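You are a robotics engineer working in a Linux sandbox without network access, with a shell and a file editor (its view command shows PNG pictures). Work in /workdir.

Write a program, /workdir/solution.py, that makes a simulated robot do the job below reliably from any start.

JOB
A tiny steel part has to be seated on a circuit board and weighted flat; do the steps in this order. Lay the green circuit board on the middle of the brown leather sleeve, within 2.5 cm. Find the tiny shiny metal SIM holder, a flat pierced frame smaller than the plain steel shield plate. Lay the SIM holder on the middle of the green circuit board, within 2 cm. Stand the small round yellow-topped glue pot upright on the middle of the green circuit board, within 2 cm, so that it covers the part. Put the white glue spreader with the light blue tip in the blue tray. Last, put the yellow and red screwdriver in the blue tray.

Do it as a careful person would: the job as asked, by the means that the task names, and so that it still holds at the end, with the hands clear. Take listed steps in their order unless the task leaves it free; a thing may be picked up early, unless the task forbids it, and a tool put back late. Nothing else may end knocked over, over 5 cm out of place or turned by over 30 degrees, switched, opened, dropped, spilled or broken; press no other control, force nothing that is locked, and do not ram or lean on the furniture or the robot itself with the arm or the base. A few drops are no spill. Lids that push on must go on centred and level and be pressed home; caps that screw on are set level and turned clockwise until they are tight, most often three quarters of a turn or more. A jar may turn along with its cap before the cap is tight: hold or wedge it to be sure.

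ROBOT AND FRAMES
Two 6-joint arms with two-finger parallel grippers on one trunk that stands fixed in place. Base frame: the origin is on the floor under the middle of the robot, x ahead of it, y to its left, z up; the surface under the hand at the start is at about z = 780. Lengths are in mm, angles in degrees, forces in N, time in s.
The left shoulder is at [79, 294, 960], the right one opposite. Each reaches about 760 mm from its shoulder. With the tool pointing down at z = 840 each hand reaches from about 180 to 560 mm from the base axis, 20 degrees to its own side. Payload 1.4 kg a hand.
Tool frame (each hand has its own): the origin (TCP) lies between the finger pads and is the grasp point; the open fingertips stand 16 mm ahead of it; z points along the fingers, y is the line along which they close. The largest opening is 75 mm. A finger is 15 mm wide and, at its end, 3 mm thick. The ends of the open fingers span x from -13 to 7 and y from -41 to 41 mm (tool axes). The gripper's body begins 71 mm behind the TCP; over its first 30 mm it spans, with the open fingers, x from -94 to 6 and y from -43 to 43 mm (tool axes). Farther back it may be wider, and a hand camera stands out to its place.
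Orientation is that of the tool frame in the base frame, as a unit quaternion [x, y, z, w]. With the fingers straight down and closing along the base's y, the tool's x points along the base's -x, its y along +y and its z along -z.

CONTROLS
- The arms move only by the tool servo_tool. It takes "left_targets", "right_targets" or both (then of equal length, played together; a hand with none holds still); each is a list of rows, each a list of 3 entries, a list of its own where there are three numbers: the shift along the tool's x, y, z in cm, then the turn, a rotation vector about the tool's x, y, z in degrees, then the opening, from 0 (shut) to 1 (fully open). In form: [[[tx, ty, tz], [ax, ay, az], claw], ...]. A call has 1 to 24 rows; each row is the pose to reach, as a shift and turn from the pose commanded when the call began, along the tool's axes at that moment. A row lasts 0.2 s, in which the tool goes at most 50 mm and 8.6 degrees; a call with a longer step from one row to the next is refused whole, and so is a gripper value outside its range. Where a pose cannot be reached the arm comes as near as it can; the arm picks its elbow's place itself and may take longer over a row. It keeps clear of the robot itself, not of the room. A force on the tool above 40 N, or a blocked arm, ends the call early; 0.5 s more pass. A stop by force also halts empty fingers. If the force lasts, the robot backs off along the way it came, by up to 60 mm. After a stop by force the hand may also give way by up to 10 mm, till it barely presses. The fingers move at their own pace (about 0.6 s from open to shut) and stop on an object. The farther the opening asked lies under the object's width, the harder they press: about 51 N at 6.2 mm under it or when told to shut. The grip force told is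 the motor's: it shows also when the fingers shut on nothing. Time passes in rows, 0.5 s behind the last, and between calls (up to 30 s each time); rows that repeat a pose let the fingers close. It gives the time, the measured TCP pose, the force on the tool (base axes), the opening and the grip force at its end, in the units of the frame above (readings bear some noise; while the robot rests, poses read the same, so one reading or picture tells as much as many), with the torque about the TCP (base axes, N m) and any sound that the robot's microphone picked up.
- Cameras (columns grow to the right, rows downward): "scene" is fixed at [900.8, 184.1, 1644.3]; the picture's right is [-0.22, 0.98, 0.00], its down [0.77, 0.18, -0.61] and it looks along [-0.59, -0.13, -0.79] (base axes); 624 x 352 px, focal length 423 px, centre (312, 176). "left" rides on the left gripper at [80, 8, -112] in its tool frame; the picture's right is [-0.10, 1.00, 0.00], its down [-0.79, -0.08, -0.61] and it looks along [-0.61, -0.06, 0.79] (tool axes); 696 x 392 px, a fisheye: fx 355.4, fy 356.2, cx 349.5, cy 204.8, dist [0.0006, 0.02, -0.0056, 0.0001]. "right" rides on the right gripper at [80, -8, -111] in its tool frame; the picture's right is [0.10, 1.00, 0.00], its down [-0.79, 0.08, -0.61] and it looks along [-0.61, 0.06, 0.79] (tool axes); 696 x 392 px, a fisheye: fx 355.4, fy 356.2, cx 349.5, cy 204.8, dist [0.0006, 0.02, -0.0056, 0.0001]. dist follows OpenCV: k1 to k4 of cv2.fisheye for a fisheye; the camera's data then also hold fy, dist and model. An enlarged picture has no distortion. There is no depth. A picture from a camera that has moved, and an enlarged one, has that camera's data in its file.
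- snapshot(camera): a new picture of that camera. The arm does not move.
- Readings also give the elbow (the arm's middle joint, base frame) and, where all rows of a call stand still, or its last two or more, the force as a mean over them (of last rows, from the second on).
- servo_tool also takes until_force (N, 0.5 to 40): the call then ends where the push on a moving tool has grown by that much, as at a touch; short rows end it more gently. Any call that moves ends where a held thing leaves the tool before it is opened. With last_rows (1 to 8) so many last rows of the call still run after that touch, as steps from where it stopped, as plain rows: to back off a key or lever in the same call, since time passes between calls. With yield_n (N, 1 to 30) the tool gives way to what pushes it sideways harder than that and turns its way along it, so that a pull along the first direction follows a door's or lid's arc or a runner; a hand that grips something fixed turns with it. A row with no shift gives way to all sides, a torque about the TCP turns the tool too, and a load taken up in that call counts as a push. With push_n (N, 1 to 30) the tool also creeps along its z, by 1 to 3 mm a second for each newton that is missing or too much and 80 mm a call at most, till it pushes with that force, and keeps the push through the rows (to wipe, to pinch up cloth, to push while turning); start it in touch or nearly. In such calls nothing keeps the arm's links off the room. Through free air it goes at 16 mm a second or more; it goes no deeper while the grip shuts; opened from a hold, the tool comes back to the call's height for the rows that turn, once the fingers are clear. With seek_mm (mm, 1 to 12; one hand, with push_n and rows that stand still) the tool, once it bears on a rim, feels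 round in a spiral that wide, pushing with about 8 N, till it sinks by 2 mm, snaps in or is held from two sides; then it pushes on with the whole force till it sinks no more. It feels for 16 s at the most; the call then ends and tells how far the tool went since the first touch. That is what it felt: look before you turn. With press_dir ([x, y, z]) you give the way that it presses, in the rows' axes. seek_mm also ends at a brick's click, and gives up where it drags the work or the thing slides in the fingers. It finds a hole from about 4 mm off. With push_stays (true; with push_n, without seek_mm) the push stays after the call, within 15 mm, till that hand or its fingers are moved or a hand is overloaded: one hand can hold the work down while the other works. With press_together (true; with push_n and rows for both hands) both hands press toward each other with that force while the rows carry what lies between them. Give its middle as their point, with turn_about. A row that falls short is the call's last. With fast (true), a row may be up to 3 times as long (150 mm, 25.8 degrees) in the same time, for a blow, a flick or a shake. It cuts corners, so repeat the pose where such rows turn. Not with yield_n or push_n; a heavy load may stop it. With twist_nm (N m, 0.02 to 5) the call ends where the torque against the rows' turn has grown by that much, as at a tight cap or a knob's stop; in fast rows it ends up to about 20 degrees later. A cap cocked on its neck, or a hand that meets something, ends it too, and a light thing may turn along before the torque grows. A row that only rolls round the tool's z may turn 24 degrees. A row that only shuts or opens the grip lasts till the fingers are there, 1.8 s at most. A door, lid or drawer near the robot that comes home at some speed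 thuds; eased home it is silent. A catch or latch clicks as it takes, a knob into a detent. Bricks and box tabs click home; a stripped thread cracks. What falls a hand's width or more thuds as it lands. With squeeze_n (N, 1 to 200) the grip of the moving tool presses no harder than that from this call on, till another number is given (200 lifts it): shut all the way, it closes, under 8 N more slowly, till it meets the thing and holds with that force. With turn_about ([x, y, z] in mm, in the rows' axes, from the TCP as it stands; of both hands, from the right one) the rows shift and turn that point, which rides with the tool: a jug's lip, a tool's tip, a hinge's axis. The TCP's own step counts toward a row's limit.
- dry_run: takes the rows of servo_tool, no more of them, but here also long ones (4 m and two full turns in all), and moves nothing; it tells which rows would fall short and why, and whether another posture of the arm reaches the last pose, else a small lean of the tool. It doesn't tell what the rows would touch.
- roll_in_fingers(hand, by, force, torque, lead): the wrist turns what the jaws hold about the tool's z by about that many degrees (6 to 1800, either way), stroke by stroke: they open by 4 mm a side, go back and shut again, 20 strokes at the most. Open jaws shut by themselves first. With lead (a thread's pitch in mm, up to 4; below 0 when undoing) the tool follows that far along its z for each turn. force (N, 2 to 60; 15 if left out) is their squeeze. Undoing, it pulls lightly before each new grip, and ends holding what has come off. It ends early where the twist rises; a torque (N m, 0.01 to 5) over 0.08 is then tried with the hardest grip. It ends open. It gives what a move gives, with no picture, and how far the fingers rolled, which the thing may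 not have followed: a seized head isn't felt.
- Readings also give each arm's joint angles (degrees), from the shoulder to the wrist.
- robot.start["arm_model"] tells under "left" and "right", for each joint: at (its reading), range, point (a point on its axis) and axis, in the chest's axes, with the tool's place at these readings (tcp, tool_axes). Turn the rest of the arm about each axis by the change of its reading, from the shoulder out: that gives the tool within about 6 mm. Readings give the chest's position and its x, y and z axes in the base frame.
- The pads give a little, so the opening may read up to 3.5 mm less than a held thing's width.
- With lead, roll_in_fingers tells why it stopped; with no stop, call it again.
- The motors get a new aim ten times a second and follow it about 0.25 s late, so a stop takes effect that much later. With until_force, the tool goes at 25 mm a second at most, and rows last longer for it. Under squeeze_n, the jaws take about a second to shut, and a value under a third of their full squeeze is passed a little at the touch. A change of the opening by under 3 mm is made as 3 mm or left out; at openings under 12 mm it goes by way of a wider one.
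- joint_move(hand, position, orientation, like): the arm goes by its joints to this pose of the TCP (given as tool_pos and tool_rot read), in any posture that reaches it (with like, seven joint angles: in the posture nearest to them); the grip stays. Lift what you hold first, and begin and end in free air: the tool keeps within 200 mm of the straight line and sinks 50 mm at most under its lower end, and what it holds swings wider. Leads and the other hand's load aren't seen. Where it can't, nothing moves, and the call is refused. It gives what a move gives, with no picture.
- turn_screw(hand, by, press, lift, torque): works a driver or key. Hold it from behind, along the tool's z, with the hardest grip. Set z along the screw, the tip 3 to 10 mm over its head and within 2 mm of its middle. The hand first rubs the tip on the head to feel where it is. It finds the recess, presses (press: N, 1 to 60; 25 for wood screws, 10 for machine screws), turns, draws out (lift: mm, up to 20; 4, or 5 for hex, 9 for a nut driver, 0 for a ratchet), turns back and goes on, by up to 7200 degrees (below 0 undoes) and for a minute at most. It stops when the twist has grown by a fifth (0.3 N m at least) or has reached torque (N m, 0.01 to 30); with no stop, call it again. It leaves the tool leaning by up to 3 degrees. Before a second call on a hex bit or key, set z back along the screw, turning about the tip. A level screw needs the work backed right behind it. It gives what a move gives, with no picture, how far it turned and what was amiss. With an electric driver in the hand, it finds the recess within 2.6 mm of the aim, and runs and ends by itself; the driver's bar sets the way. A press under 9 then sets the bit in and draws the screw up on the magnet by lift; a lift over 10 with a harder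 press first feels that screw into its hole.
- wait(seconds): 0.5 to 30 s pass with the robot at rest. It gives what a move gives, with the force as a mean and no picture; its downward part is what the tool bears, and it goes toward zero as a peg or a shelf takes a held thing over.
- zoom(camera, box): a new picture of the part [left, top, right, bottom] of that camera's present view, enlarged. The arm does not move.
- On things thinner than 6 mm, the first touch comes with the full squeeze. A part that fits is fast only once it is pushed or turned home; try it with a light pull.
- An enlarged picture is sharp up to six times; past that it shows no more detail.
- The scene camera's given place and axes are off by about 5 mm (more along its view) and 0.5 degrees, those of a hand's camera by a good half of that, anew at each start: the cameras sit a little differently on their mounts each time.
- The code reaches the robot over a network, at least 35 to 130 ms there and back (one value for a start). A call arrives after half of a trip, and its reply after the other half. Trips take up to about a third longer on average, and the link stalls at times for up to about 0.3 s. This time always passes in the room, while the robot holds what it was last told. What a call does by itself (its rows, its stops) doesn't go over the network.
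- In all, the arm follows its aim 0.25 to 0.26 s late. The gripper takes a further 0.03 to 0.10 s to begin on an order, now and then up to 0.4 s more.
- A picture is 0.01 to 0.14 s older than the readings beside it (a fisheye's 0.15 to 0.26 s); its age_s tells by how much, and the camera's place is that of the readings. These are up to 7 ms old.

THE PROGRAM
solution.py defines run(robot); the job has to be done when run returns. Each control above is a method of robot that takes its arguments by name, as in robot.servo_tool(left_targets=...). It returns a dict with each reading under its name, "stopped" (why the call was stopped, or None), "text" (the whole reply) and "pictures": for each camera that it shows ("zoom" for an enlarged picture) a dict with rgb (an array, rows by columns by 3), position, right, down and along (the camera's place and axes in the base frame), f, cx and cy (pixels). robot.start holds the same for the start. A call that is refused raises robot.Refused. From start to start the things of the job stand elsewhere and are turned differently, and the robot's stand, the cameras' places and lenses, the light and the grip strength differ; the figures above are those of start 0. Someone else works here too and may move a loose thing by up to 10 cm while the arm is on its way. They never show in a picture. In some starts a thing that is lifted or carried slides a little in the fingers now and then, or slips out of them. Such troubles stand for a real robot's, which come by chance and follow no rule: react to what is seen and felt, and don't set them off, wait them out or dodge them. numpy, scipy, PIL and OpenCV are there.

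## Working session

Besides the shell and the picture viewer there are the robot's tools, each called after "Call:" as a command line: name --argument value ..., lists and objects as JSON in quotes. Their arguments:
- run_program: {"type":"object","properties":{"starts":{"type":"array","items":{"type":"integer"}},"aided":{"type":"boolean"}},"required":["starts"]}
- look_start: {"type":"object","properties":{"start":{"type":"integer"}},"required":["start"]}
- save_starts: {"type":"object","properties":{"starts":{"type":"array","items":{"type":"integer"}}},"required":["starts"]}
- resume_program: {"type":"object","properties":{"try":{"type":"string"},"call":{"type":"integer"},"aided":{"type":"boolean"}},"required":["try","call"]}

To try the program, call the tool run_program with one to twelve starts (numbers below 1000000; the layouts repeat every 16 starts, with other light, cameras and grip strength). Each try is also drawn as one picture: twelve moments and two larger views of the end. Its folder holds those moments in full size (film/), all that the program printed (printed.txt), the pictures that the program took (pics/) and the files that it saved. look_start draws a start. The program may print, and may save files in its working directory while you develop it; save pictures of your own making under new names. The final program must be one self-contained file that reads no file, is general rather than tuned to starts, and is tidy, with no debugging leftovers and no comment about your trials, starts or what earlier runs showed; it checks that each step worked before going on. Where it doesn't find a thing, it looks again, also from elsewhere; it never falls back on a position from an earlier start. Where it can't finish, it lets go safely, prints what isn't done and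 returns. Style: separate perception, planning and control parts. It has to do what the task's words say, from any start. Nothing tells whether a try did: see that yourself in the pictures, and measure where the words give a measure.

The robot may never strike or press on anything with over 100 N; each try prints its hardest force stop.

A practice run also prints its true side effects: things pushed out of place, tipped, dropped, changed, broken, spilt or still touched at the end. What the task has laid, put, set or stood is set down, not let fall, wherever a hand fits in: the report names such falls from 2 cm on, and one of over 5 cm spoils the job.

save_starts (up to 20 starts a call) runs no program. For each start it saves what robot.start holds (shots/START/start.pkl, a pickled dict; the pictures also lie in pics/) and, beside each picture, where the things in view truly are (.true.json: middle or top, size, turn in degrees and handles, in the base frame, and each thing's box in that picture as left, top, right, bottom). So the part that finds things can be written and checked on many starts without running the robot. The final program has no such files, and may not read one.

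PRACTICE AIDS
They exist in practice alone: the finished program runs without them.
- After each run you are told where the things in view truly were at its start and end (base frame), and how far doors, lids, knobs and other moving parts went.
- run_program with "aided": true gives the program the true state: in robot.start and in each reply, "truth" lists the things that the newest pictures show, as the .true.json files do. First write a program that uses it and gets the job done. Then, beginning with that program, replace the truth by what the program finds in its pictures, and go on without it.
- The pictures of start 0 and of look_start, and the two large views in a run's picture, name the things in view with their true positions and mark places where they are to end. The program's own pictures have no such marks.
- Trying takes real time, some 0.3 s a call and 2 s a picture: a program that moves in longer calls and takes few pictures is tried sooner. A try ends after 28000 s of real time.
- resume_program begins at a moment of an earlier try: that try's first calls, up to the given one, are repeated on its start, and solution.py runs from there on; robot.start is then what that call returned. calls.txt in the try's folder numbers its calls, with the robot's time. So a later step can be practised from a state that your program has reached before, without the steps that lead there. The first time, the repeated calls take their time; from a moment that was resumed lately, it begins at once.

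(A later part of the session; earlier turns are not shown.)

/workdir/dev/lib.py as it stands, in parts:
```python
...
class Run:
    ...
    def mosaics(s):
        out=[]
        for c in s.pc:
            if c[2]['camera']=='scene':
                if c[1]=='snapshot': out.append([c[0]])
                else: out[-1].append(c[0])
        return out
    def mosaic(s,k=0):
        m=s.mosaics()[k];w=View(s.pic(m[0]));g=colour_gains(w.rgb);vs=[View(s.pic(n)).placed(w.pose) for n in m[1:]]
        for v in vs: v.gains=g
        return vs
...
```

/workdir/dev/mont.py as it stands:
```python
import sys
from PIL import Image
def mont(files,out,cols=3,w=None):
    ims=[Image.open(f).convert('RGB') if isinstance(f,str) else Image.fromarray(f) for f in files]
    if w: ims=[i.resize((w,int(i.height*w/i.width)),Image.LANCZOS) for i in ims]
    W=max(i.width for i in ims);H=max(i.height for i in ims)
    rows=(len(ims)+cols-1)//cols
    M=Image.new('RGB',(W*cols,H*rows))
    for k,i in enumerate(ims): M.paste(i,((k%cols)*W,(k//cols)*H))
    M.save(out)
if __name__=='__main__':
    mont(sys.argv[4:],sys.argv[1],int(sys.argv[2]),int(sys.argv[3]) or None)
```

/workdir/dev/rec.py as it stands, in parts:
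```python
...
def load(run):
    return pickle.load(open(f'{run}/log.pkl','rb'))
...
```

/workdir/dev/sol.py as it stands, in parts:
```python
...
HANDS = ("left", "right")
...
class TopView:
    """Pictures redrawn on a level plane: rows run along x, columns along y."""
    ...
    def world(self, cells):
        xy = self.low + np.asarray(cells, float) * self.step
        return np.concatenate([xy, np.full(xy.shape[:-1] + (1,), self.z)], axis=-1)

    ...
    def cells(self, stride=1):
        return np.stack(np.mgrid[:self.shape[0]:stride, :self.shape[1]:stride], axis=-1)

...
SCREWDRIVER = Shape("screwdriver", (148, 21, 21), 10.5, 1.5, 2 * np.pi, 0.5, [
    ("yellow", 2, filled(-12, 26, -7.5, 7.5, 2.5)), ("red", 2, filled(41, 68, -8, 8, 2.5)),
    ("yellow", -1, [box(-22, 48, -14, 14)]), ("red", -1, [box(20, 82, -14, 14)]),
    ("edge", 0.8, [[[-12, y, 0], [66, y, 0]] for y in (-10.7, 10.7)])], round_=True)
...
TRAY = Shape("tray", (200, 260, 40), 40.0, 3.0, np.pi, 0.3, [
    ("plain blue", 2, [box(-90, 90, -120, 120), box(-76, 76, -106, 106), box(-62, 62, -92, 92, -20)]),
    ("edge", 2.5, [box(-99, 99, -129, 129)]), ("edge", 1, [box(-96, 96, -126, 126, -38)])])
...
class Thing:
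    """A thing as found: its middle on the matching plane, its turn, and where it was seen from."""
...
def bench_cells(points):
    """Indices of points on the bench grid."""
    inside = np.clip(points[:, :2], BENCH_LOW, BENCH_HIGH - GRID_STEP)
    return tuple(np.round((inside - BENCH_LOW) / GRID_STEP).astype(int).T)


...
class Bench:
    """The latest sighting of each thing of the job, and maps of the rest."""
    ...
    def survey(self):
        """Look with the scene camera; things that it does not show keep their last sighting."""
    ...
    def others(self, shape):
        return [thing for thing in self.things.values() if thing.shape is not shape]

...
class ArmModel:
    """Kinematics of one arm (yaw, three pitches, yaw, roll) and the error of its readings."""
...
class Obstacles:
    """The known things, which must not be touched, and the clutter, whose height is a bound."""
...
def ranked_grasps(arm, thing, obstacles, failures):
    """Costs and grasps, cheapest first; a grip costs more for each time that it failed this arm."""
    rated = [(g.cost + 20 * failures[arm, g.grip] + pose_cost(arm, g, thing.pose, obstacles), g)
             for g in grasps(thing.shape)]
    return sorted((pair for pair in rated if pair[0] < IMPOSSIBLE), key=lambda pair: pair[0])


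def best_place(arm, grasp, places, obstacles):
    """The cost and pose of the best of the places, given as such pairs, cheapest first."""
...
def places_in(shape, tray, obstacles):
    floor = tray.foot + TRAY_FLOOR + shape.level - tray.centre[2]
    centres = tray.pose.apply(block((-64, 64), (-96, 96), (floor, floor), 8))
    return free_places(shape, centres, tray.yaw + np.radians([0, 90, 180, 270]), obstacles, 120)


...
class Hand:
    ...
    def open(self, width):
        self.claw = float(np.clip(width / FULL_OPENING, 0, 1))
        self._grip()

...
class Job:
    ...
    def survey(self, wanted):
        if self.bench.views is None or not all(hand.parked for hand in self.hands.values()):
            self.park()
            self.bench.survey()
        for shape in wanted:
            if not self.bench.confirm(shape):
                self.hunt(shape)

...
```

```bash
cd /workdir; awk '/spreader in the tray True/{p=1} p' runs/014_start27/trace.txt | grep -v "^[0-9]* [0-9s/]* settle" | cut -c1-185 | head -44;  awk '/spreader in the tray True/{p=1} p' runs/014_start27/trace.txt | grep "plan\|confirm True screw" | cut -c1-150 | tail -n +4 | head -12
```

```text
434 409s/748 do ======== put the glue spreader in the tray True
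434 409s/748 confirm True screwd [676.6 -13.9 790.5] y-75 s0.96 T[688   7 808] y-75 t0
434 409s/748 confirm True tray [ 407.8 -285.   820. ] y0 s0.43 T[ 420 -270  800] y0 t0
435 420s/760 travel 1 p[559.6 -67.5 896.9] lag[0.  0.7 1.9] F[ 0 -1  0] w74.9 f0.2
437 421s/763 look right True d[-6.2 -9.9  2.3] E[-0.7  0.1 -2.1]
437 421s/764 see r110 screwd [695.5  13.7 800.5] y-75 s0.84 T[688   7 808] y-75 t0 d[12.9 20.4  0. ]
438 421s/768 see r10 screwd [685.9   6.1 808.8] y-77 s0.87 T[688   7 808] y-75 t0 d[ 2.2 -0.8  0. ]
438 421s/768 triangulate screwd [685.    5.6 809.4] y-77 s0.87 T[688   7 808] y-75 t0
438 421s/770 plan right cost 121 relay True tilt 45 spin 45 w21 place [ 348.  -488.   790.5]
439 430s/781 travel 1 p[669.5 -45.8 883.6] lag[ 1.   3.6 13.9] F[-2 -1  3] w74.9 f0.1
441 431s/784 look right True d[-6.3 -3.6  1.5] E[ 0.6  0.8 -1.9]
441 431s/784 see r16 screwd [684.4   4.  809.4] y-73 s0.92 T[688   7 808] y-75 t0 d[-0.5 -1.7  0. ]
441 431s/786 plan right cost 112 relay True tilt 45 spin 45 w21 place [ 348.  -488.   790.5]
445 441s/801 look right True d[-5.5 -5.6 -1.2] E[ 0.2  0.7 -2. ]
445 441s/802 see r16 screwd [684.7   2.1 809.2] y-75 s0.91 T[688   7 808] y-75 t0 d[ 0.2 -1.9  0. ]
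450 447s/811 look right True d[-4.6 -5.3 -1.5] E[ 0.7  0.5 -2.1]
450 447s/812 see r16 screwd [684.4   1.7 809.3] y-74 s0.91 T[688   7 808] y-75 t0 d[-0.2 -0.4  0. ]
452 451s/824 shut 2 p[693.9 -47.8 814.9] lag[1.3 0.9 7.1] F[2 1 1] w19.9 f42.2
461 460s/855 withdraw 9 p[693.6 -47.3 833.5] lag[ -4.8  -1.2 -21.2] F[ 3  2 -3] w19.9 f42.6
463 468s/872 travel 2 p[ 401.6 -487.4  829. ] lag[3.4 0.6 1.8] F[2 0 1] w19.9 f42.1
467 472s/881 look right True d[-11.1 -18.1   5.7] E[-2.3  0.1 -2.8]
467 472s/882 see r12 screwd [ 341.9 -501.8  810.4] y1 s0.94 T[ 355 -481  802] y0 t44 d[ 0.  -0.2  0. ]
472 478s/895 lower 5 err[-2.7 -4.2  6.4] [-0.6  0.7  0.4] p[ 395.5 -492.2  803.6] lag[-1.6 -5.5 18.2] F[-2 -1  7] w19.9 f42.2
481 490s/915 withdraw 8 p[ 393.5 -491.9  849. ] lag[-3.5  2.5 -7.5] F[-2  1 -2] w33.8 f0.1
483 491s/918 look right True d[-11.1 -20.    7.3] E[-2.6  0.1 -2.6]
483 491s/918 see r16 screwd [ 345.8 -493.6  790.5] y-0 s0.96 T[ 355 -474  790] y-1 t45 d[ 0.6 -0.9  0. ]
484 495s/924 travel 1 p[ 211.5 -440.5  985.8] lag[ 2.6 -0.6 -1.5] F[ 4 -2  3] w74.9 f0.0
509 495s/939 survey tray 0.46 sleeve 0.94 board 0.52 holder -1.00 pot 0.92 spread 0.89 screwd 0.95
509 495s/939 confirm True screwd [ 344.8 -496.   790.6] y2 s0.95 T[ 355 -474  790] y-1 t45
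509 495s/939 confirm True tray [ 407.8 -285.   820. ] y1 s0.46 T[ 420 -270  800] y0 t0
510 504s/946 travel 1 p[ 282.5 -454.7  898.2] lag[-0.6 -1.2  3.2] F[ 0 -1  1] w74.9 f0.1
512 505s/949 look right True d[-16.3 -19.7  10.2] E[-1.5  0.9 -2.4]
512 505s/950 see r110 screwd [ 339.9 -491.3  800.5] y1 s0.95 T[ 355 -474  790] y-1 t45 d[-16.7 -10.9   0. ]
513 505s/952 see r10 screwd [ 347.3 -494.5  791.1] y0 s0.97 T[ 355 -474  790] y-1 t45 d[1.7 0.2 0. ]
513 505s/952 triangulate screwd [ 346.6 -494.1  792.1] y0 s0.97 T[ 355 -474  790] y-1 t45
513 505s/953 plan right cost 70 relay True tilt 0 spin 0 w21 place [ 372.  -560.   790.5]
514 510s/957 travel 1 p[ 393.5 -495.4  865.9] lag[-3.2 -1.4  1.7] F[-5  2  0] w74.9 f0.0
516 511s/960 look right True d[-11.1 -20.3   7.1] E[-1.9  0.3 -2.2]
516 511s/960 see r16 screwd [ 346.7 -494.1  792.1] y1 s0.96 T[ 355 -474  790] y-1 t45 d[0. 0. 0.]
516 511s/961 plan right cost 70 relay True tilt 0 spin 0 w21 place [ 372.  -560.   790.5]
521 519s/973 look right True d[-11.7 -18.9   6.6] E[-2.3 -0.1 -2.5]
521 519s/973 see r16 screwd [ 346.7 -494.1  792.1] y1 s0.96 T[ 355 -474  790] y-1 t45 d[0. 0. 0.]
526 525s/983 look right True d[-11.5 -17.9   5.8] E[-2.1  0.2 -2.5]
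526 525s/983 see r16 screwd [ 346.9 -493.3  792.1] y0 s0.96 T[ 355 -474  790] y-1 t45 d[0.2 0.8 0. ]
509 495s/939 confirm True screwd [ 344.8 -496.   790.6] y2 s0.95 T[ 355 -474  790] y-1 t45
513 505s/953 plan right cost 70 relay True tilt 0 spin 0 w21 place [ 372.  -560.   790.5]
516 511s/961 plan right cost 70 relay True tilt 0 spin 0 w21 place [ 372.  -560.   790.5]
582 564s/1069 confirm True screwd [ 366.8 -561.4  790.2] y2 s0.94 T[ 376 -538  790] y0 t45
586 574s/1080 plan right cost 70 relay True tilt 0 spin 0 w21 place [ 348.  -488.   790.5]
589 581s/1087 plan right cost 70 relay True tilt 0 spin 0 w21 place [ 348.  -488.   790.5]
653 633s/1166 confirm True screwd [ 349.  -488.1  790.7] y1 s0.96 T[ 359 -467  790] y-1 t45
657 643s/1179 plan right cost 70 relay True tilt 0 spin 0 w21 place [ 372.  -560.   790.5]
660 649s/1191 plan right cost 70 relay True tilt 0 spin 0 w21 place [ 372.  -560.   790.5]
730 707s/1313 confirm True screwd [ 370.8 -563.1  790.5] y2 s0.95 T[ 380 -540  790] y0 t45
734 717s/1327 plan right cost 70 relay True tilt 0 spin 0 w21 place [ 348.  -488.   790.5]
737 724s/1336 plan right cost 70 relay True tilt 0 spin 0 w21 place [ 348.  -488.   790.5]
```

```bash
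cd /workdir; for s in 3 7; do echo $s; awk '/SIM holder on the circuit board True/{p=1} /pot on the SIM holder True/{p=0} p' runs/014_start$s/trace.txt | grep "plan\|lower\|survey\|see" | cut -c1-150 | tail -9; done
```

```text
3
340 322s/574 see r16 pot [448.1 186.3 802.5] y-108 s0.89 T[450 183 796] y13 t2 d[ 0.  -0.4  0. ]
340 322s/574 plan left cost 0 relay False tilt 0 spin 0 w42 place [440.2 176.5 802.5]
347 329s/583 see r16 pot [447.9 186.1 802.5] y-108 s0.90 T[450 183 796] y13 t2 d[-0.2 -0.2  0. ]
352 334s/589 see r16 pot [447.9 186.1 802.5] y-108 s0.88 T[450 183 796] y13 t2 d[0. 0. 0.]
364 349s/619 see r16 board [444.2 187.3 786. ] y12 s0.67 T[446 183 786] y13 t0 d[-1.1  3.4  0. ]
371 357s/632 see r12 pot [439.8 178.9 812.4] y0 s0.84 T[441 175 806] y131 t2 d[ 0.4 -0.2  0. ]
381 368s/651 lower 10 err[ 0.  -0.3 -0.7] [ 0.1 -0.1 -0.1] p[440.1 177.3 808.8] lag[ 1.5  0.4 12.2] F[0 1 5] w40.6 f18.8
391 377s/663 see r16 pot [438.5 177.2 802.5] y0 s0.89 T[440 173 795] y131 t0 d[-1.4  0.1  0. ]
417 382s/679 survey tray 0.54 sleeve 0.94 board 0.60 holder -1.00 pot 0.91 spread 0.84 screwd 0.98
7
257 237s/466 see r16 pot [358.3 288.1 802.5] y0 s0.88 T[350 290 796] y70 t2 d[ 0.9 -1.2  0. ]
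257 237s/466 plan left cost 0 relay False tilt 0 spin 0 w42 place [366.3 283.9 802.5]
262 244s/474 see r16 pot [358.6 288.5 802.5] y0 s0.88 T[350 290 796] y70 t2 d[ 1.1 -0.8  0. ]
271 252s/484 see r16 pot [358.6 288.5 802.5] y0 s0.88 T[350 290 796] y70 t2 d[0. 0. 0.]
281 266s/512 see r16 board [357.7 291.7 786. ] y98 s0.74 T[350 293 786] y99 t0 d[-1.7  0.6  0. ]
286 271s/521 see r12 pot [364.5 285.4 817.9] y98 s0.83 T[357 286 811] y168 t2 d[ 0.  -0.4  0. ]
296 282s/541 lower 10 err[ 0.5 -0.3 -1.4] [-0.3  0.1 -0.2] p[366.4 283.9 807.4] lag[ 1.5  0.7 12.4] F[ 1  2 10] w41.1 f17.6
305 291s/554 see r16 pot [366.  282.7 802.5] y98 s0.87 T[358 284 796] y168 t2 d[-0.4 -0.9  0. ]
330 296s/568 survey tray 0.59 sleeve 0.94 board 0.59 holder -1.00 pot 0.86 spread 0.82 screwd 0.98
```

```bash
cd /workdir; cat >> dev/lib.py <<'E'
E
cat > dev/replay.py <<'E'
import sys;sys.path.insert(0,'/workdir/dev')
from lib import *
import collections
def bench(r,k,things=None):
    b=Bench(None);sol.scene_mosaic=lambda robot:r.mosaic(k);b.survey();return b
def arms(lay):
    s=pickle.load(open(f'/workdir/shots/{lay}/start.pkl','rb'));return [ArmModel(s,h) for h in HANDS]
E
python - <<'E'
import sys;sys.path.insert(0,'/workdir/dev')
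from replay import *
r=Run('014_start27');print([m[0] for m in r.mosaics()])
b=bench(r,5);print({s.name:(t.centre,round(t.score,2)) for s,t in b.things.items()})
ob=Obstacles(b.others(SCREWDRIVER),b.clutter,b.contents,b.table);arm=arms(11)[1]
arm.shift=np.array([-8.,-10,2])
P=places_in(SCREWDRIVER,b.things[TRAY],ob)
print([(round(c),p.p[:2].round().tolist(),round(np.degrees(np.arctan2(p.R[1,0],p.R[0,0])))) for c,p in P[:120:10]])
th=Thing(SCREWDRIVER,np.array([685,5.6,809.4]),np.radians(-75))
for c,g in ranked_grasps(arm,th,ob,collections.Counter())[:14:3]:
    pc,pl=best_place(arm,g,P,ob);print(round(c),round(g.cost),round(np.degrees(g.spin)),g.hold.R[0,2].round(2),round(pc),pl and (pl.p,pl.R[:,0]))
top=TopView(b.views,(280,-440),(580,-120),.6,786.)
im=np.clip(top.rgb,0,255).astype(np.uint8)
def over(H):
    h=H.grown[...,0][bench_cells(top.world(top.cells()).reshape(-1,3))].reshape(top.shape);return np.dstack([np.clip((h-780)*4,0,255)]*3).astype(np.uint8)
cv2.imwrite('/tmp/a.png',np.hstack([im[...,::-1],over(ob.known),over(ob.clutter)]))
E
```

```text
[5, 81, 164, 250, 334, 411, 486, 559, 630, 707, 779, 859, 931, 1015]
{'tray': (array([ 407.4, -284.6,  820. ]), 0.42), 'sleeve': (array([493.1, 122.8, 784.5]), 0.83), 'circuit board': (array([566.9, 254.8, 781. ]), 0.42), 'SIM holder': (array([646.3, -44.8, 781. ]), 0.38), 'glue pot': (array([497.6, 122.3, 797.5]), 0.91), 'glue spreader': (array([ 419.7, -266.4,  792. ]), 0.89), 'screwdriver': (array([676.6, -13.9, 790.5]), 0.96)}
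[(140, [344.0, -333.0], 90), (140, [343.0, -293.0], 90), (140, [343.0, -253.0], 90), (441, [352.0, -317.0], 90), (441, [351.0, -277.0], 90), (441, [351.0, -237.0], 90), (441, [392.0, -349.0], 0), (441, [392.0, -309.0], 0), (441, [391.0, -229.0], 0), (441, [391.0, -189.0], 0), (441, [400.0, -349.0], 0), (441, [400.0, -309.0], 0)]
48 20 50 0.0 165 (array([ 343.5, -293. ,  793.5]), array([-0.,  1.,  0.]))
54 24 50 -0.17 165 (array([ 343.2, -253. ,  793.5]), array([-0.,  1.,  0.]))
56 24 50 0.17 165 (array([ 343.6, -309. ,  793.5]), array([ 0., -1.,  0.]))
57 22 55 0.0 162 (array([ 343.2, -245. ,  793.5]), array([-0.,  1.,  0.]))
59 28 50 -0.34 165 (array([ 343.4, -277. ,  793.5]), array([ 0., -1.,  0.]))
```

View /tmp/a.png

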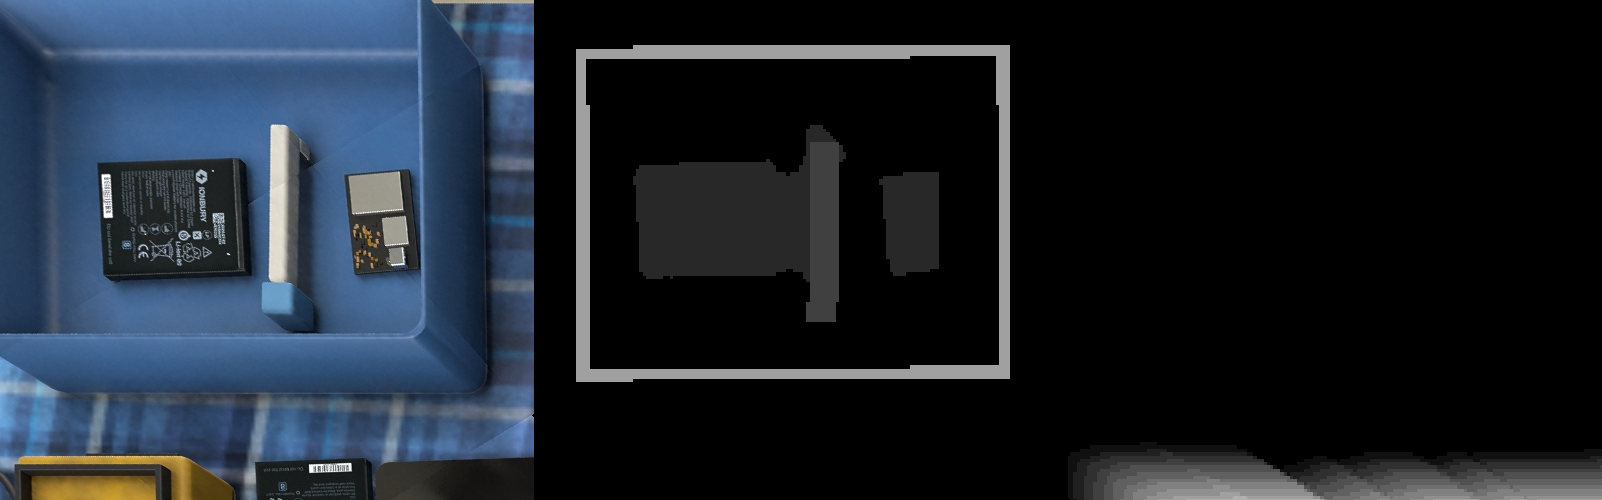

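```bash
cd /workdir; grep -B7 -A3 '!!\|None' runs/014_start14/trace.txt | cut -c1-170 | head -24; echo; grep -B6 -A6 '!!' runs/014_start3/trace.txt | cut -c1-170| head -16; echo; grep -h "see r16 holder.* 789\. " runs/014*/trace.txt | cut -c1-110; awk '/pot on the SIM holder True/{p=1} p' runs/014_start7/trace.txt | grep "plan\|lower\|tray\|withdraw\|False" | cut -c1-160
```

```text
28 3s/76 plan left cost 39 relay False tilt 20 spin 0 w58 place [486.7  38.8 786. ]
29 38s/113 travel 1 p[558.5 370.1 870.1] lag[1.  1.3 8.7] F[0 0 3] w75.0 f0.0
31 39s/116 look left True d[7.9 0.7 2.1] E[ 0.  -1.1 -2.8]
32 39s/118 see r16 board [558.4 368.9 781. ] y-91 s0.85 T[549 370 781] y-92 t0 d[0.4 0.1 0. ]
32 39s/118 plan left cost 39 relay False tilt 20 spin 0 w58 place [486.7  38.8 786. ]
34 43s/122 settle 1 err[1.9 0.  4.7] [-0.3 -0.2  0.5] lag[1.8 1.3 7.4]
36 44s/124 look left True d[8.1 0.3 2. ] E[ 0.2 -1.  -2.9]
37 44s/125 see r16 None board
37 44s/126 see r115 None board
43 52s/132 withdraw 5 p[559.  368.8 848.3] lag[-2.9  0.2 -8.2] F[ 3  1 -1] w75.0 f0.0
44 55s/136 travel 1 p[232.6 420.4 981.5] lag[ 4.5  0.  -0.5] F[1 1 2] w75.0 f0.0
69 56s/147 survey tray 0.51 sleeve 0.94 board -1.00 holder 0.67 pot 0.89 spread 0.77 screwd 0.96

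120 126s/251 settle 1 err[-0.1 -0.7  1.7] [ 0.1  0.  -0.4] lag[ 1.3 -1.9  8.3]
125 131s/257 lower 5 err[ 0.  -0.4  0. ] [-0.3  0.2  0.2] p[490.5 -22.1 797.4] lag[ 1.8 -2.9 11.9] F[ 2 -2  5] w33.6 f0.1
127 132s/260 look left True d[-9.5  2.9  2. ] E[-2.7 -1.4 -3.8]
127 132s/260 touch 1.4
128 132s/261 see r16 holder [490.5 -27.1 781. ] y-89 s0.72 T[493 -30 781] y-89 t0 d[-0.1  0.   0. ]
130 136s/267 shut 2 p[493.2 -22.7 797.1] lag[ 3.8 -4.  11.7] F[ 2 -1  3] w15.7 f2.8
138 146s/285 withdraw !! Setback('stopped in row 3 (left hand): the held thing left the tool; the commanded pose is now the measured one')
145 154s/292 withdraw 6 p[493.7 -22.5 848.1] lag[ -1.8   1.7 -11. ] F[ 4 -2 -2] w30.0 f0.0
146 159s/297 travel 1 p[214.6 423.1 983. ] lag[3.9 0.4 1. ] F[3 1 1] w75.0 f0.0
171 160s/309 survey tray 0.53 sleeve 0.95 board 0.80 holder 0.85 pot 0.93 spread 0.84 screwd 0.98
171 160s/309 confirm True holder [493.3 -28.3 781. ] y-89 s0.85 T[496 -32 781] y-89 t0
171 160s/309 confirm True board [444.3 184.1 786. ] y12 s0.80 T[446 180 786] y13 t0
171 160s/309 plan right cost 67 relay False tilt 36 spin 0 w16 place [444.3 184.1 789. ]

204 196s/391 see r16 holder [483.4  36.2 789. ] y-35 s0.58 T[471  37 789] y-35 t0 d[-0.4  0.5  0. ]
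161 169s/338 see r16 holder [495.  119.3 789. ] y-112 s0.46 T[500 126 789] y248 t0 d[ 0.8 -2.3  0. ]
234 234s/434 see r16 holder [445.4 186.9 789. ] y-124 s0.45 T[447 184 789] y237 t0 d[1.6 1.9 0. ]
151 157s/327 see r16 holder [358.5 290.  789. ] y98 s0.57 T[352 292 789] y98 t0 d[-0.3 -1.4  0. ]
330 296s/568 confirm True tray [ 427.2 -220.5  820. ] y0 s0.59 T[ 420 -220  800] y0 t0
330 296s/569 plan right cost 41 relay False tilt 12 spin 0 w11 place [ 403.2 -196.5  792. ]
335 310s/587 plan right cost 38 relay False tilt 8 spin 0 w11 place [ 483.2 -220.5  792. ]
353 332s/612 lower 9 err[ 0.6  0.8 -0.6] [-0.  0.  0.] p[354.6 112.5 796.2] lag[ 0.7  1.9 11.8] F[3 4 5] w32.4 f0.1
363 344s/630 withdraw 6 p[352.3 112.5 815.2] lag[-1.4 -0.4 -5.9] F[0 0 0] w9.3 f16.7
366 350s/641 see r16 tray [ 427.1 -224.7  820. ] y0 s0.52 T[ 420 -220  800] y0 t0 d[-0.1 -4.2  0. ]
372 356s/652 look right False d[10.3  0.5 -0.5] E[-0.9  3.1 -5.1]
379 365s/666 lower 7 err[3.1 0.5 0.2] [ 0.1 -0.6 -0. ] p[ 486.3 -211.   799.7] lag[ 6.9  2.3 11.1] F[3 0 5] w9.3 f16.8
386 373s/677 withdraw 6 p[ 488.4 -210.8  839.4] lag[-2.5 -1.  -8.9] F[ 1  1 -3] w23.4 f0.1
414 380s/697 survey tray 0.57 sleeve 0.93 board 0.60 holder -1.00 pot 0.87 spread 0.84 screwd 0.98
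414 380s/697 confirm True tray [ 425.3 -222.4  820. ] y0 s0.57 T[ 418 -220  800] y0 t0
414 380s/697 do ======== put the glue spreader in the tray True
414 380s/697 confirm True tray [ 425.3 -222.4  820. ] y0 s0.57 T[ 418 -220  800] y0 t0
418 391s/717 plan right cost 86 relay False tilt 50 spin 50 w21 place [ 361.3 -254.4  793.5]
425 409s/745 plan right cost 88 relay False tilt 45 spin 45 w21 place [ 361.3 -230.4  793.5]
442 435s/802 withdraw 7 p[702.6   5.4 841. ] lag[-2.8  0.8 -7.5] F[-6 -2 -1] w19.8 f39.5
447 443s/823 look right False d[  3.9   4.2 -12. ] E[ 2.5 -2.6 -5.6]
447 443s/823 see r16 None tray
447 443s/824 see r115 None tray
454 452s/845 look right False d[  3.9   4.2 -12. ] E[ 2.5 -2.6 -5.6]
468 467s/881 lower 14 err[  0.    0.  -11.3] [0.1 0.2 0.1] p[ 364.  -280.6  789.5] lag[ 0.9  0.2 12.1] F[-1 -1  7] w19.8 f39.3
475 475s/898 withdraw 6 p[ 376.7 -281.8  830.9] lag[-1.9 -0.9 -5.4] F[-1  1 -2] w33.9 f0.2
478 476s/902 look right False d[  3.9   4.2 -12. ] E[ 2.5 -2.6 -5.6]
503 482s/923 survey tray 0.51 sleeve 0.94 board 0.61 holder -1.00 pot 0.87 spread 0.85 screwd 0.96
503 482s/923 confirm True tray [ 425.7 -221.3  820. ] y0 s0.51 T[ 418 -220  800] y0 t0
503 482s/923 do ======== put the screwdriver in the tray True
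```

```bash
cd /workdir; ls dev dev/parts runs | head -100; wc -l dev/parts/*
```

```text
dev:
__pycache__
build.sh
devlog.py
ed.py
evalfind.py
evalscene.py
exp_lib.py
exp_sim.py
kin.py
lib.py
mont.py
p0.py
parts
plans.py
rec.py
replay.py
show.py
sol.py
summ.py
t1.py
t2.py
t3.py
t4.py
t5.py
t6.py
t7.py
t8.py
wrapper.py

dev/parts:
10_geometry.py
20_camera.py
30_gripper.py
40_things.py
45_eyes.py
47_bench.py
50_model.py
55_obstacles.py
60_plan.py
70_hand.py
80_job.py

runs:
002_start0
003_start4
004_start10
004_start4
004_start7
005_start10
006_start6
007_start0
008_start17
008_start23
009_start0
010_start12
010_start14
010_start27
011_start27
012_start19
012_start27
013_start2
013_start6
014_start14
014_start27
014_start3
014_start7
   85 dev/parts/10_geometry.py
  262 dev/parts/20_camera.py
   86 dev/parts/30_gripper.py
  253 dev/parts/40_things.py
  150 dev/parts/45_eyes.py
   82 dev/parts/47_bench.py
   93 dev/parts/50_model.py
   75 dev/parts/55_obstacles.py
  188 dev/parts/60_plan.py
  178 dev/parts/70_hand.py
  336 dev/parts/80_job.py
 1788 total
```

```bash
cd /workdir; cat dev/parts/80_job.py
```

```text
# ======================================================================================
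# Control: the job
# ======================================================================================

@dataclass(frozen=True)
class Step:
    """Bring a thing onto the middle of a base, to within `within` mm, or into the tray."""
    shape: Shape
    base: Shape
    within: float
    words: str


STEPS = (
    Step(BOARD, SLEEVE, 15.0, "lay the circuit board on the sleeve"),
    Step(SIM, BOARD, 13.0, "lay the SIM holder on the circuit board"),
    Step(POT, BOARD, 15.0, "stand the glue pot on the SIM holder"),
    Step(SPREADER, TRAY, 0.0, "put the glue spreader in the tray"),
    Step(SCREWDRIVER, TRAY, 0.0, "put the screwdriver in the tray"))
ATTEMPTS = 8
RELAY_COST = 70.0


class Job:
    def __init__(self, robot):
        self.bench = Bench(robot)
        self.things = self.bench.things
        self.hands = {name: Hand(robot, name) for name in HANDS}
        self.holding = None
        self.failures = collections.Counter()

    # ---- steps

    def do(self, step):
        """Work at a step until it is seen to be done."""
        for attempt in range(ATTEMPTS + 1):
            try:
                self.survey((step.shape, step.base))
                if self.achieved(step):
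                    return True
                if attempt < ATTEMPTS:
                    hand, plan = self.approach(step)
                    self.pick(hand, step.shape, plan.grasp)
                    self.deliver(hand, step, plan)
            except Setback as setback:
                print(f"{step.words}: {setback}")
                self.let_go()
        return False

    def achieved(self, step):
        thing, base = self.things[step.shape], self.things[step.base]
        if step.base is TRAY:
            return base.distance(thing.corners(0)).max() < 0
        covering = step.shape is not POT or flat_distance(thing.centre, self.things[SIM].centre) < 9
        return covering and flat_distance(thing.centre, base.centre) < step.within

    def obstacles(self, but=None):
        return Obstacles(self.bench.others(but), self.bench.clutter, self.bench.contents, self.bench.table)

    def places(self, step, obstacles):
        base = self.things[step.base]
        if step.base is TRAY:
            return places_in(step.shape, base, obstacles)
        if step.shape is POT:
            part = self.things[SIM]
            base = replace(part, centre=part.centre + 0.25 * (base.centre - part.centre) * [1, 1, 0])
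        return places_on(step.shape, base)

    # ---- looking

    def park(self, but=None):
        obstacles = None if self.bench.clutter is None else self.obstacles()
        for hand in self.hands.values():
            if hand is not but:
                hand.park(obstacles)
                if not hand.camera.mount_fitted:
                    hand.camera.fit(hand.width)

    def survey(self, wanted):
        if self.bench.views is None or not all(hand.parked for hand in self.hands.values()):
            self.park()
            self.bench.survey()
        for shape in wanted:
            if not self.bench.confirm(shape):
                self.hunt(shape)

    def nearest_hand(self, point):
        return min(self.hands.values(), key=lambda hand: flat_distance(hand.arm.base, point))

    def view_from_near(self, point):
        hand = self.nearest_hand(point)
        self.park(but=hand)
        hand.travel(viewpoint(hand.arm, point), self.obstacles())
        hand.look(self.bench.cloth)
        return hand

    def hunt(self, shape):
        """Search with the hands' cameras: first where the thing last was, then everywhere."""
        last = self.things.pop(shape, None)
        for point in ([last.centre] if last else []) + search_points():
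            hand = self.view_from_near(point)
            thing = self.bench.search(shape, [hand.camera.view], point - 150, point + 150)
            thing = thing and hand.camera.see(thing, 12.0)
            if thing:
                self.things[shape] = thing
                return
        raise Setback(f"the {shape.name} is nowhere to be seen")

    def triangulate(self, shape):
        """Measure the height of a thing that may lie on top of others."""
        first = self.things[shape]
        hand = self.view_from_near(first.centre)
        thing = replace(first, centre=slide(first.centre, first.eye, TABLE_Z + shape.level + 10))
        for radius in (110.0, 10.0):
            seen = hand.camera.see(thing, radius)
            if seen is None:
                raise Setback(f"the {shape.name} is not where it was")
            thing = replace(seen, centre=sight_crossing(first, seen))
        if np.linalg.norm(thing.centre - slide(first.centre, first.eye, thing.centre[2])) > 8 \
                or not -6 < thing.foot - TABLE_Z < TALLEST:
            raise Setback(f"the {shape.name} has been moved")
        self.things[shape] = thing

    def sight(self, hand, shape, cover=()):
        """Find a thing anew in the hand's latest picture. Gives how far it has moved."""
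        last = self.things[shape]
        cover = [*cover, *self.bench.lying_on(last)]
        seen = hand.camera.see(last, 16.0, cover)
        if seen and shape.round:
            ray = unit(seen.centre - seen.eye)
            seen = replace(seen, centre=seen.eye + ray * (ray @ (last.centre - seen.eye)))
        elif seen is None and not shape.round:
            seen = hand.camera.see(last, 115.0, cover)
            seen = seen and self.bench.rested(seen)
        if seen is None:
            self.bench.unconfirmed += [last] * (shape is not TRAY)
            raise Setback(f"the {shape.name} is not where it was")
        if not hand.sure and np.linalg.norm(seen.centre - last.centre) < 16:
            hand.arm.shift += last.centre - seen.centre
            return 0.0
        self.things[shape] = seen
        return last.change(seen)

    # ---- picking

    def plan(self, step, favourite):
        """The best plan of either arm; by way of the table if one arm alone does badly."""
        thing, obstacles = self.things[step.shape], self.obstacles(but=step.shape)
        arms = [hand.arm for hand in self.hands.values()]
        places = self.places(step, obstacles)
        plans = [plan_move(arm, thing, places, obstacles, self.failures) for arm in arms]
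        if min(plan.cost for plan in plans) > RELAY_COST:
            finisher = self.nearest_hand(self.things[step.base].centre).arm
            stops = [(cost + RELAY_COST, pose) for cost, pose in relay_places(step.shape, finisher, obstacles)
                     if flat_distance(pose.p, thing.centre) > 40]
            plans += [replace(plan_move(arm, thing, stops, obstacles, self.failures), relay=True) for arm in arms]
        best = min(plans, key=lambda plan: plan.cost - 15 * (plan.arm is favourite))
        if best.cost >= IMPOSSIBLE:
            raise Setback(f"the {step.shape.name} is out of reach")
        return best

    def approach(self, step):
        """Bring a hand above the thing, with a plan that fits what it sees from there."""
        shape, hand = step.shape, None
        if shape.round:
            self.triangulate(shape)
        for _ in range(4):
            plan = self.plan(step, hand and hand.arm)
            pose = self.things[shape].pose
            vantage = plan.arm.within_reach((pose @ plan.grasp.hold).shifted(32 * (plan.grasp.approach(pose) + UP)))
            if hand and hand.arm is plan.arm and hand.is_near(vantage, 40.0):
                return hand, plan
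            hand = self.hands[plan.arm.name]
            self.park(but=hand)
            hand.travel(vantage, self.obstacles())
            hand.look(self.bench.cloth)
            self.sight(hand, shape)
        raise Setback(f"the {shape.name} does not stay put")

    def pick(self, hand, shape, grasp):
        grip = grasp.grip

        def goal(back=0.0):
            pose = self.things[shape].pose
            return hand.arm.within_reach((pose @ grasp.hold).shifted(back * grasp.approach(pose)))

        def check():
            if self.sight(hand, shape) > 18:
                raise Setback(f"the {shape.name} has been moved")

        hand.open(grasp.opening)
        hand.settle(goal(20 + 0.5 * shape.size[2]), 2.5)
        for tries_left in range(3, -1, -1):
            hand.look(self.bench.cloth)
            check()
            hand.settle(goal(8 + shape.size[2] * (not shape.round)))
            if grip.tip_gap:
                hand.settle(goal())
            else:
                hand.lower(goal())
            hand.look(self.bench.cloth)
            if not grip.tip_gap:
                hand.touch(self.things[shape].foot)
            check()
            miss = np.abs(goal().inverse().apply(hand.pose.p))
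            if np.all(miss < (grip.tolerance, grip.slack - 2.5, 3.5)) or not tries_left:
                break
            hand.withdraw(grasp.approach(self.things[shape].pose), 12.0)
        thing = self.things[shape]
        hand.shut(grip.squeeze)
        held = hand.pose.inverse() @ thing.pose
        grasp.hold = Pose(held.p * [1, 0, 1], grasp.hold.R.T).inverse()
        self.holding = (hand, thing, grasp)
        self.check_hold()
        hand.withdraw(UP, 22.0)
        self.check_hold()

    def check_hold(self):
        hand, thing, grasp = self.holding
        if not -5.0 < hand.width - grasp.grip.width < 3.5:
            raise Setback(f"the {thing.shape.name} is not held: the fingers are {hand.width:.0f} mm apart")

    # ---- placing

    def carry(self, place, obstacles, shift):
        hand, thing, grasp = self.holding
        load = grasp.hold.inverse().apply(body_points(thing.shape))
        hand.travel(hand.arm.within_reach((place @ grasp.hold).shifted(shift)), obstacles, load)
        self.check_hold()

    def held(self):
        """The held thing where the grasp puts it."""
        hand, thing, grasp = self.holding
        return thing.at(hand.pose @ grasp.hold.inverse())

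    def choose_place(self, places, obstacles, near=None):
        hand, _, grasp = self.holding
        if near is not None:
            places = sorted(((cost + 0.1 * np.linalg.norm(near.gap(pose)[0]) + 10 * np.linalg.norm(
                near.R[:, 0] - pose.R[:, 0]), pose) for cost, pose in places), key=lambda pair: pair[0])
        _, place = best_place(hand.arm, grasp, places, obstacles)
        if place is None:
            raise Setback("the place is out of reach")
        return place

    def deliver(self, hand, step, plan):
        place, obstacles = plan.place, self.obstacles(but=step.shape)
        del self.things[step.shape]
        for _ in range(0 if plan.relay else 4):
            ahead = -unit((place @ plan.grasp.hold).R[:, 0] * [1, 1, 0])
            self.carry(place, obstacles, UP * 62 if step.base is TRAY else UP * 30 + ahead * 25)
            hand.look(self.bench.cloth)
            moved = self.sight_base(hand, step)
            obstacles = self.obstacles()
            place = self.choose_place(self.places(step, obstacles), obstacles, place)
            if moved < 25:
                break
        self.set_down(place, obstacles)
        hand.look(self.bench.cloth)
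        self.sight(hand, step.shape)

    def sight_base(self, hand, step):
        """Find the base anew; what lies on it is taken to have moved with it."""
        before = self.things[step.base]
        riders = self.bench.lying_on(before)
        try:
            moved = self.sight(hand, step.base, [self.held()])
        except Setback:
            if step.base is TRAY:
                return 0.0
            raise
        if moved > 6:
            for rider in riders:
                self.things[rider.shape] = rider.at(self.things[step.base].pose @ before.pose.inverse() @ rider.pose)
        return moved

    def set_down(self, place, obstacles):
        hand, thing, grasp = self.holding
        if not hand.is_near(place @ grasp.hold, 60.0):
            self.carry(place, obstacles, UP * 30)
        hand.settle((place @ grasp.hold).shifted(UP * max(self.held().centre[2] - place.p[2] - 12, 16)), 3.0)
        hand.settle((place @ grasp.hold).shifted(UP * 12), 2.0)
        self.check_hold()
        hand.look(self.bench.cloth)
        expected = self.held()
        seen = hand.camera.see(expected, 12.0)
        if seen and not thing.shape.round and expected.change(seen) < 25:
            turned = wrap(seen.yaw - expected.yaw) * bool(thing.shape.period)
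            grasp.hold = (hand.pose @ grasp.hold.inverse()).moved(
                seen.centre - expected.centre, UP * turned).inverse() @ hand.pose
        hand.lower(place @ grasp.hold, thing.shape not in (BOARD, SIM) or not hand.sure)
        self.release()

    def release(self):
        hand, thing, grasp = self.holding
        self.things[thing.shape] = self.bench.rested(replace(self.held(), eye=self.held().centre + UP * 1e6))
        self.holding = None
        hand.open(min(hand.width + 14, FULL_OPENING))
        hand.withdraw(way_out(hand.pose), 50.0)

    def let_go(self):
        """After a setback: set down what is still held, open the fingers and lift the hands."""
        if self.holding:
            hand, thing, grasp = self.holding
            self.things.pop(thing.shape, None)
            self.failures[hand.arm, grasp.grip] += 1
            try:
                self.check_hold()
                if flat_distance(self.held().centre, thing.centre) > 15:
                    obstacles = self.obstacles()
                    self.set_down(self.choose_place(relay_places(thing.shape, hand.arm, obstacles), obstacles,
                                                    hand.pose @ grasp.hold.inverse()), obstacles)
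                else:
                    hand.lower(thing.pose @ grasp.hold)
            except Setback:
                pass
            self.things.setdefault(thing.shape, thing)
            self.holding = None
        for hand in self.hands.values():
            if not hand.parked:
                with contextlib.suppress(Setback):
                    hand.open(max(hand.width + 14, 30))
                    hand.withdraw(way_out(hand.pose), 30.0)


def run(robot):
    job = Job(robot)
    undone = list(STEPS)
    while undone and job.do(undone[0]):
        print(f"done: {undone.pop(0).words}")
    with contextlib.suppress(Setback):
        job.park()
    for step in undone:
        print(f"not done: {step.words}")
```

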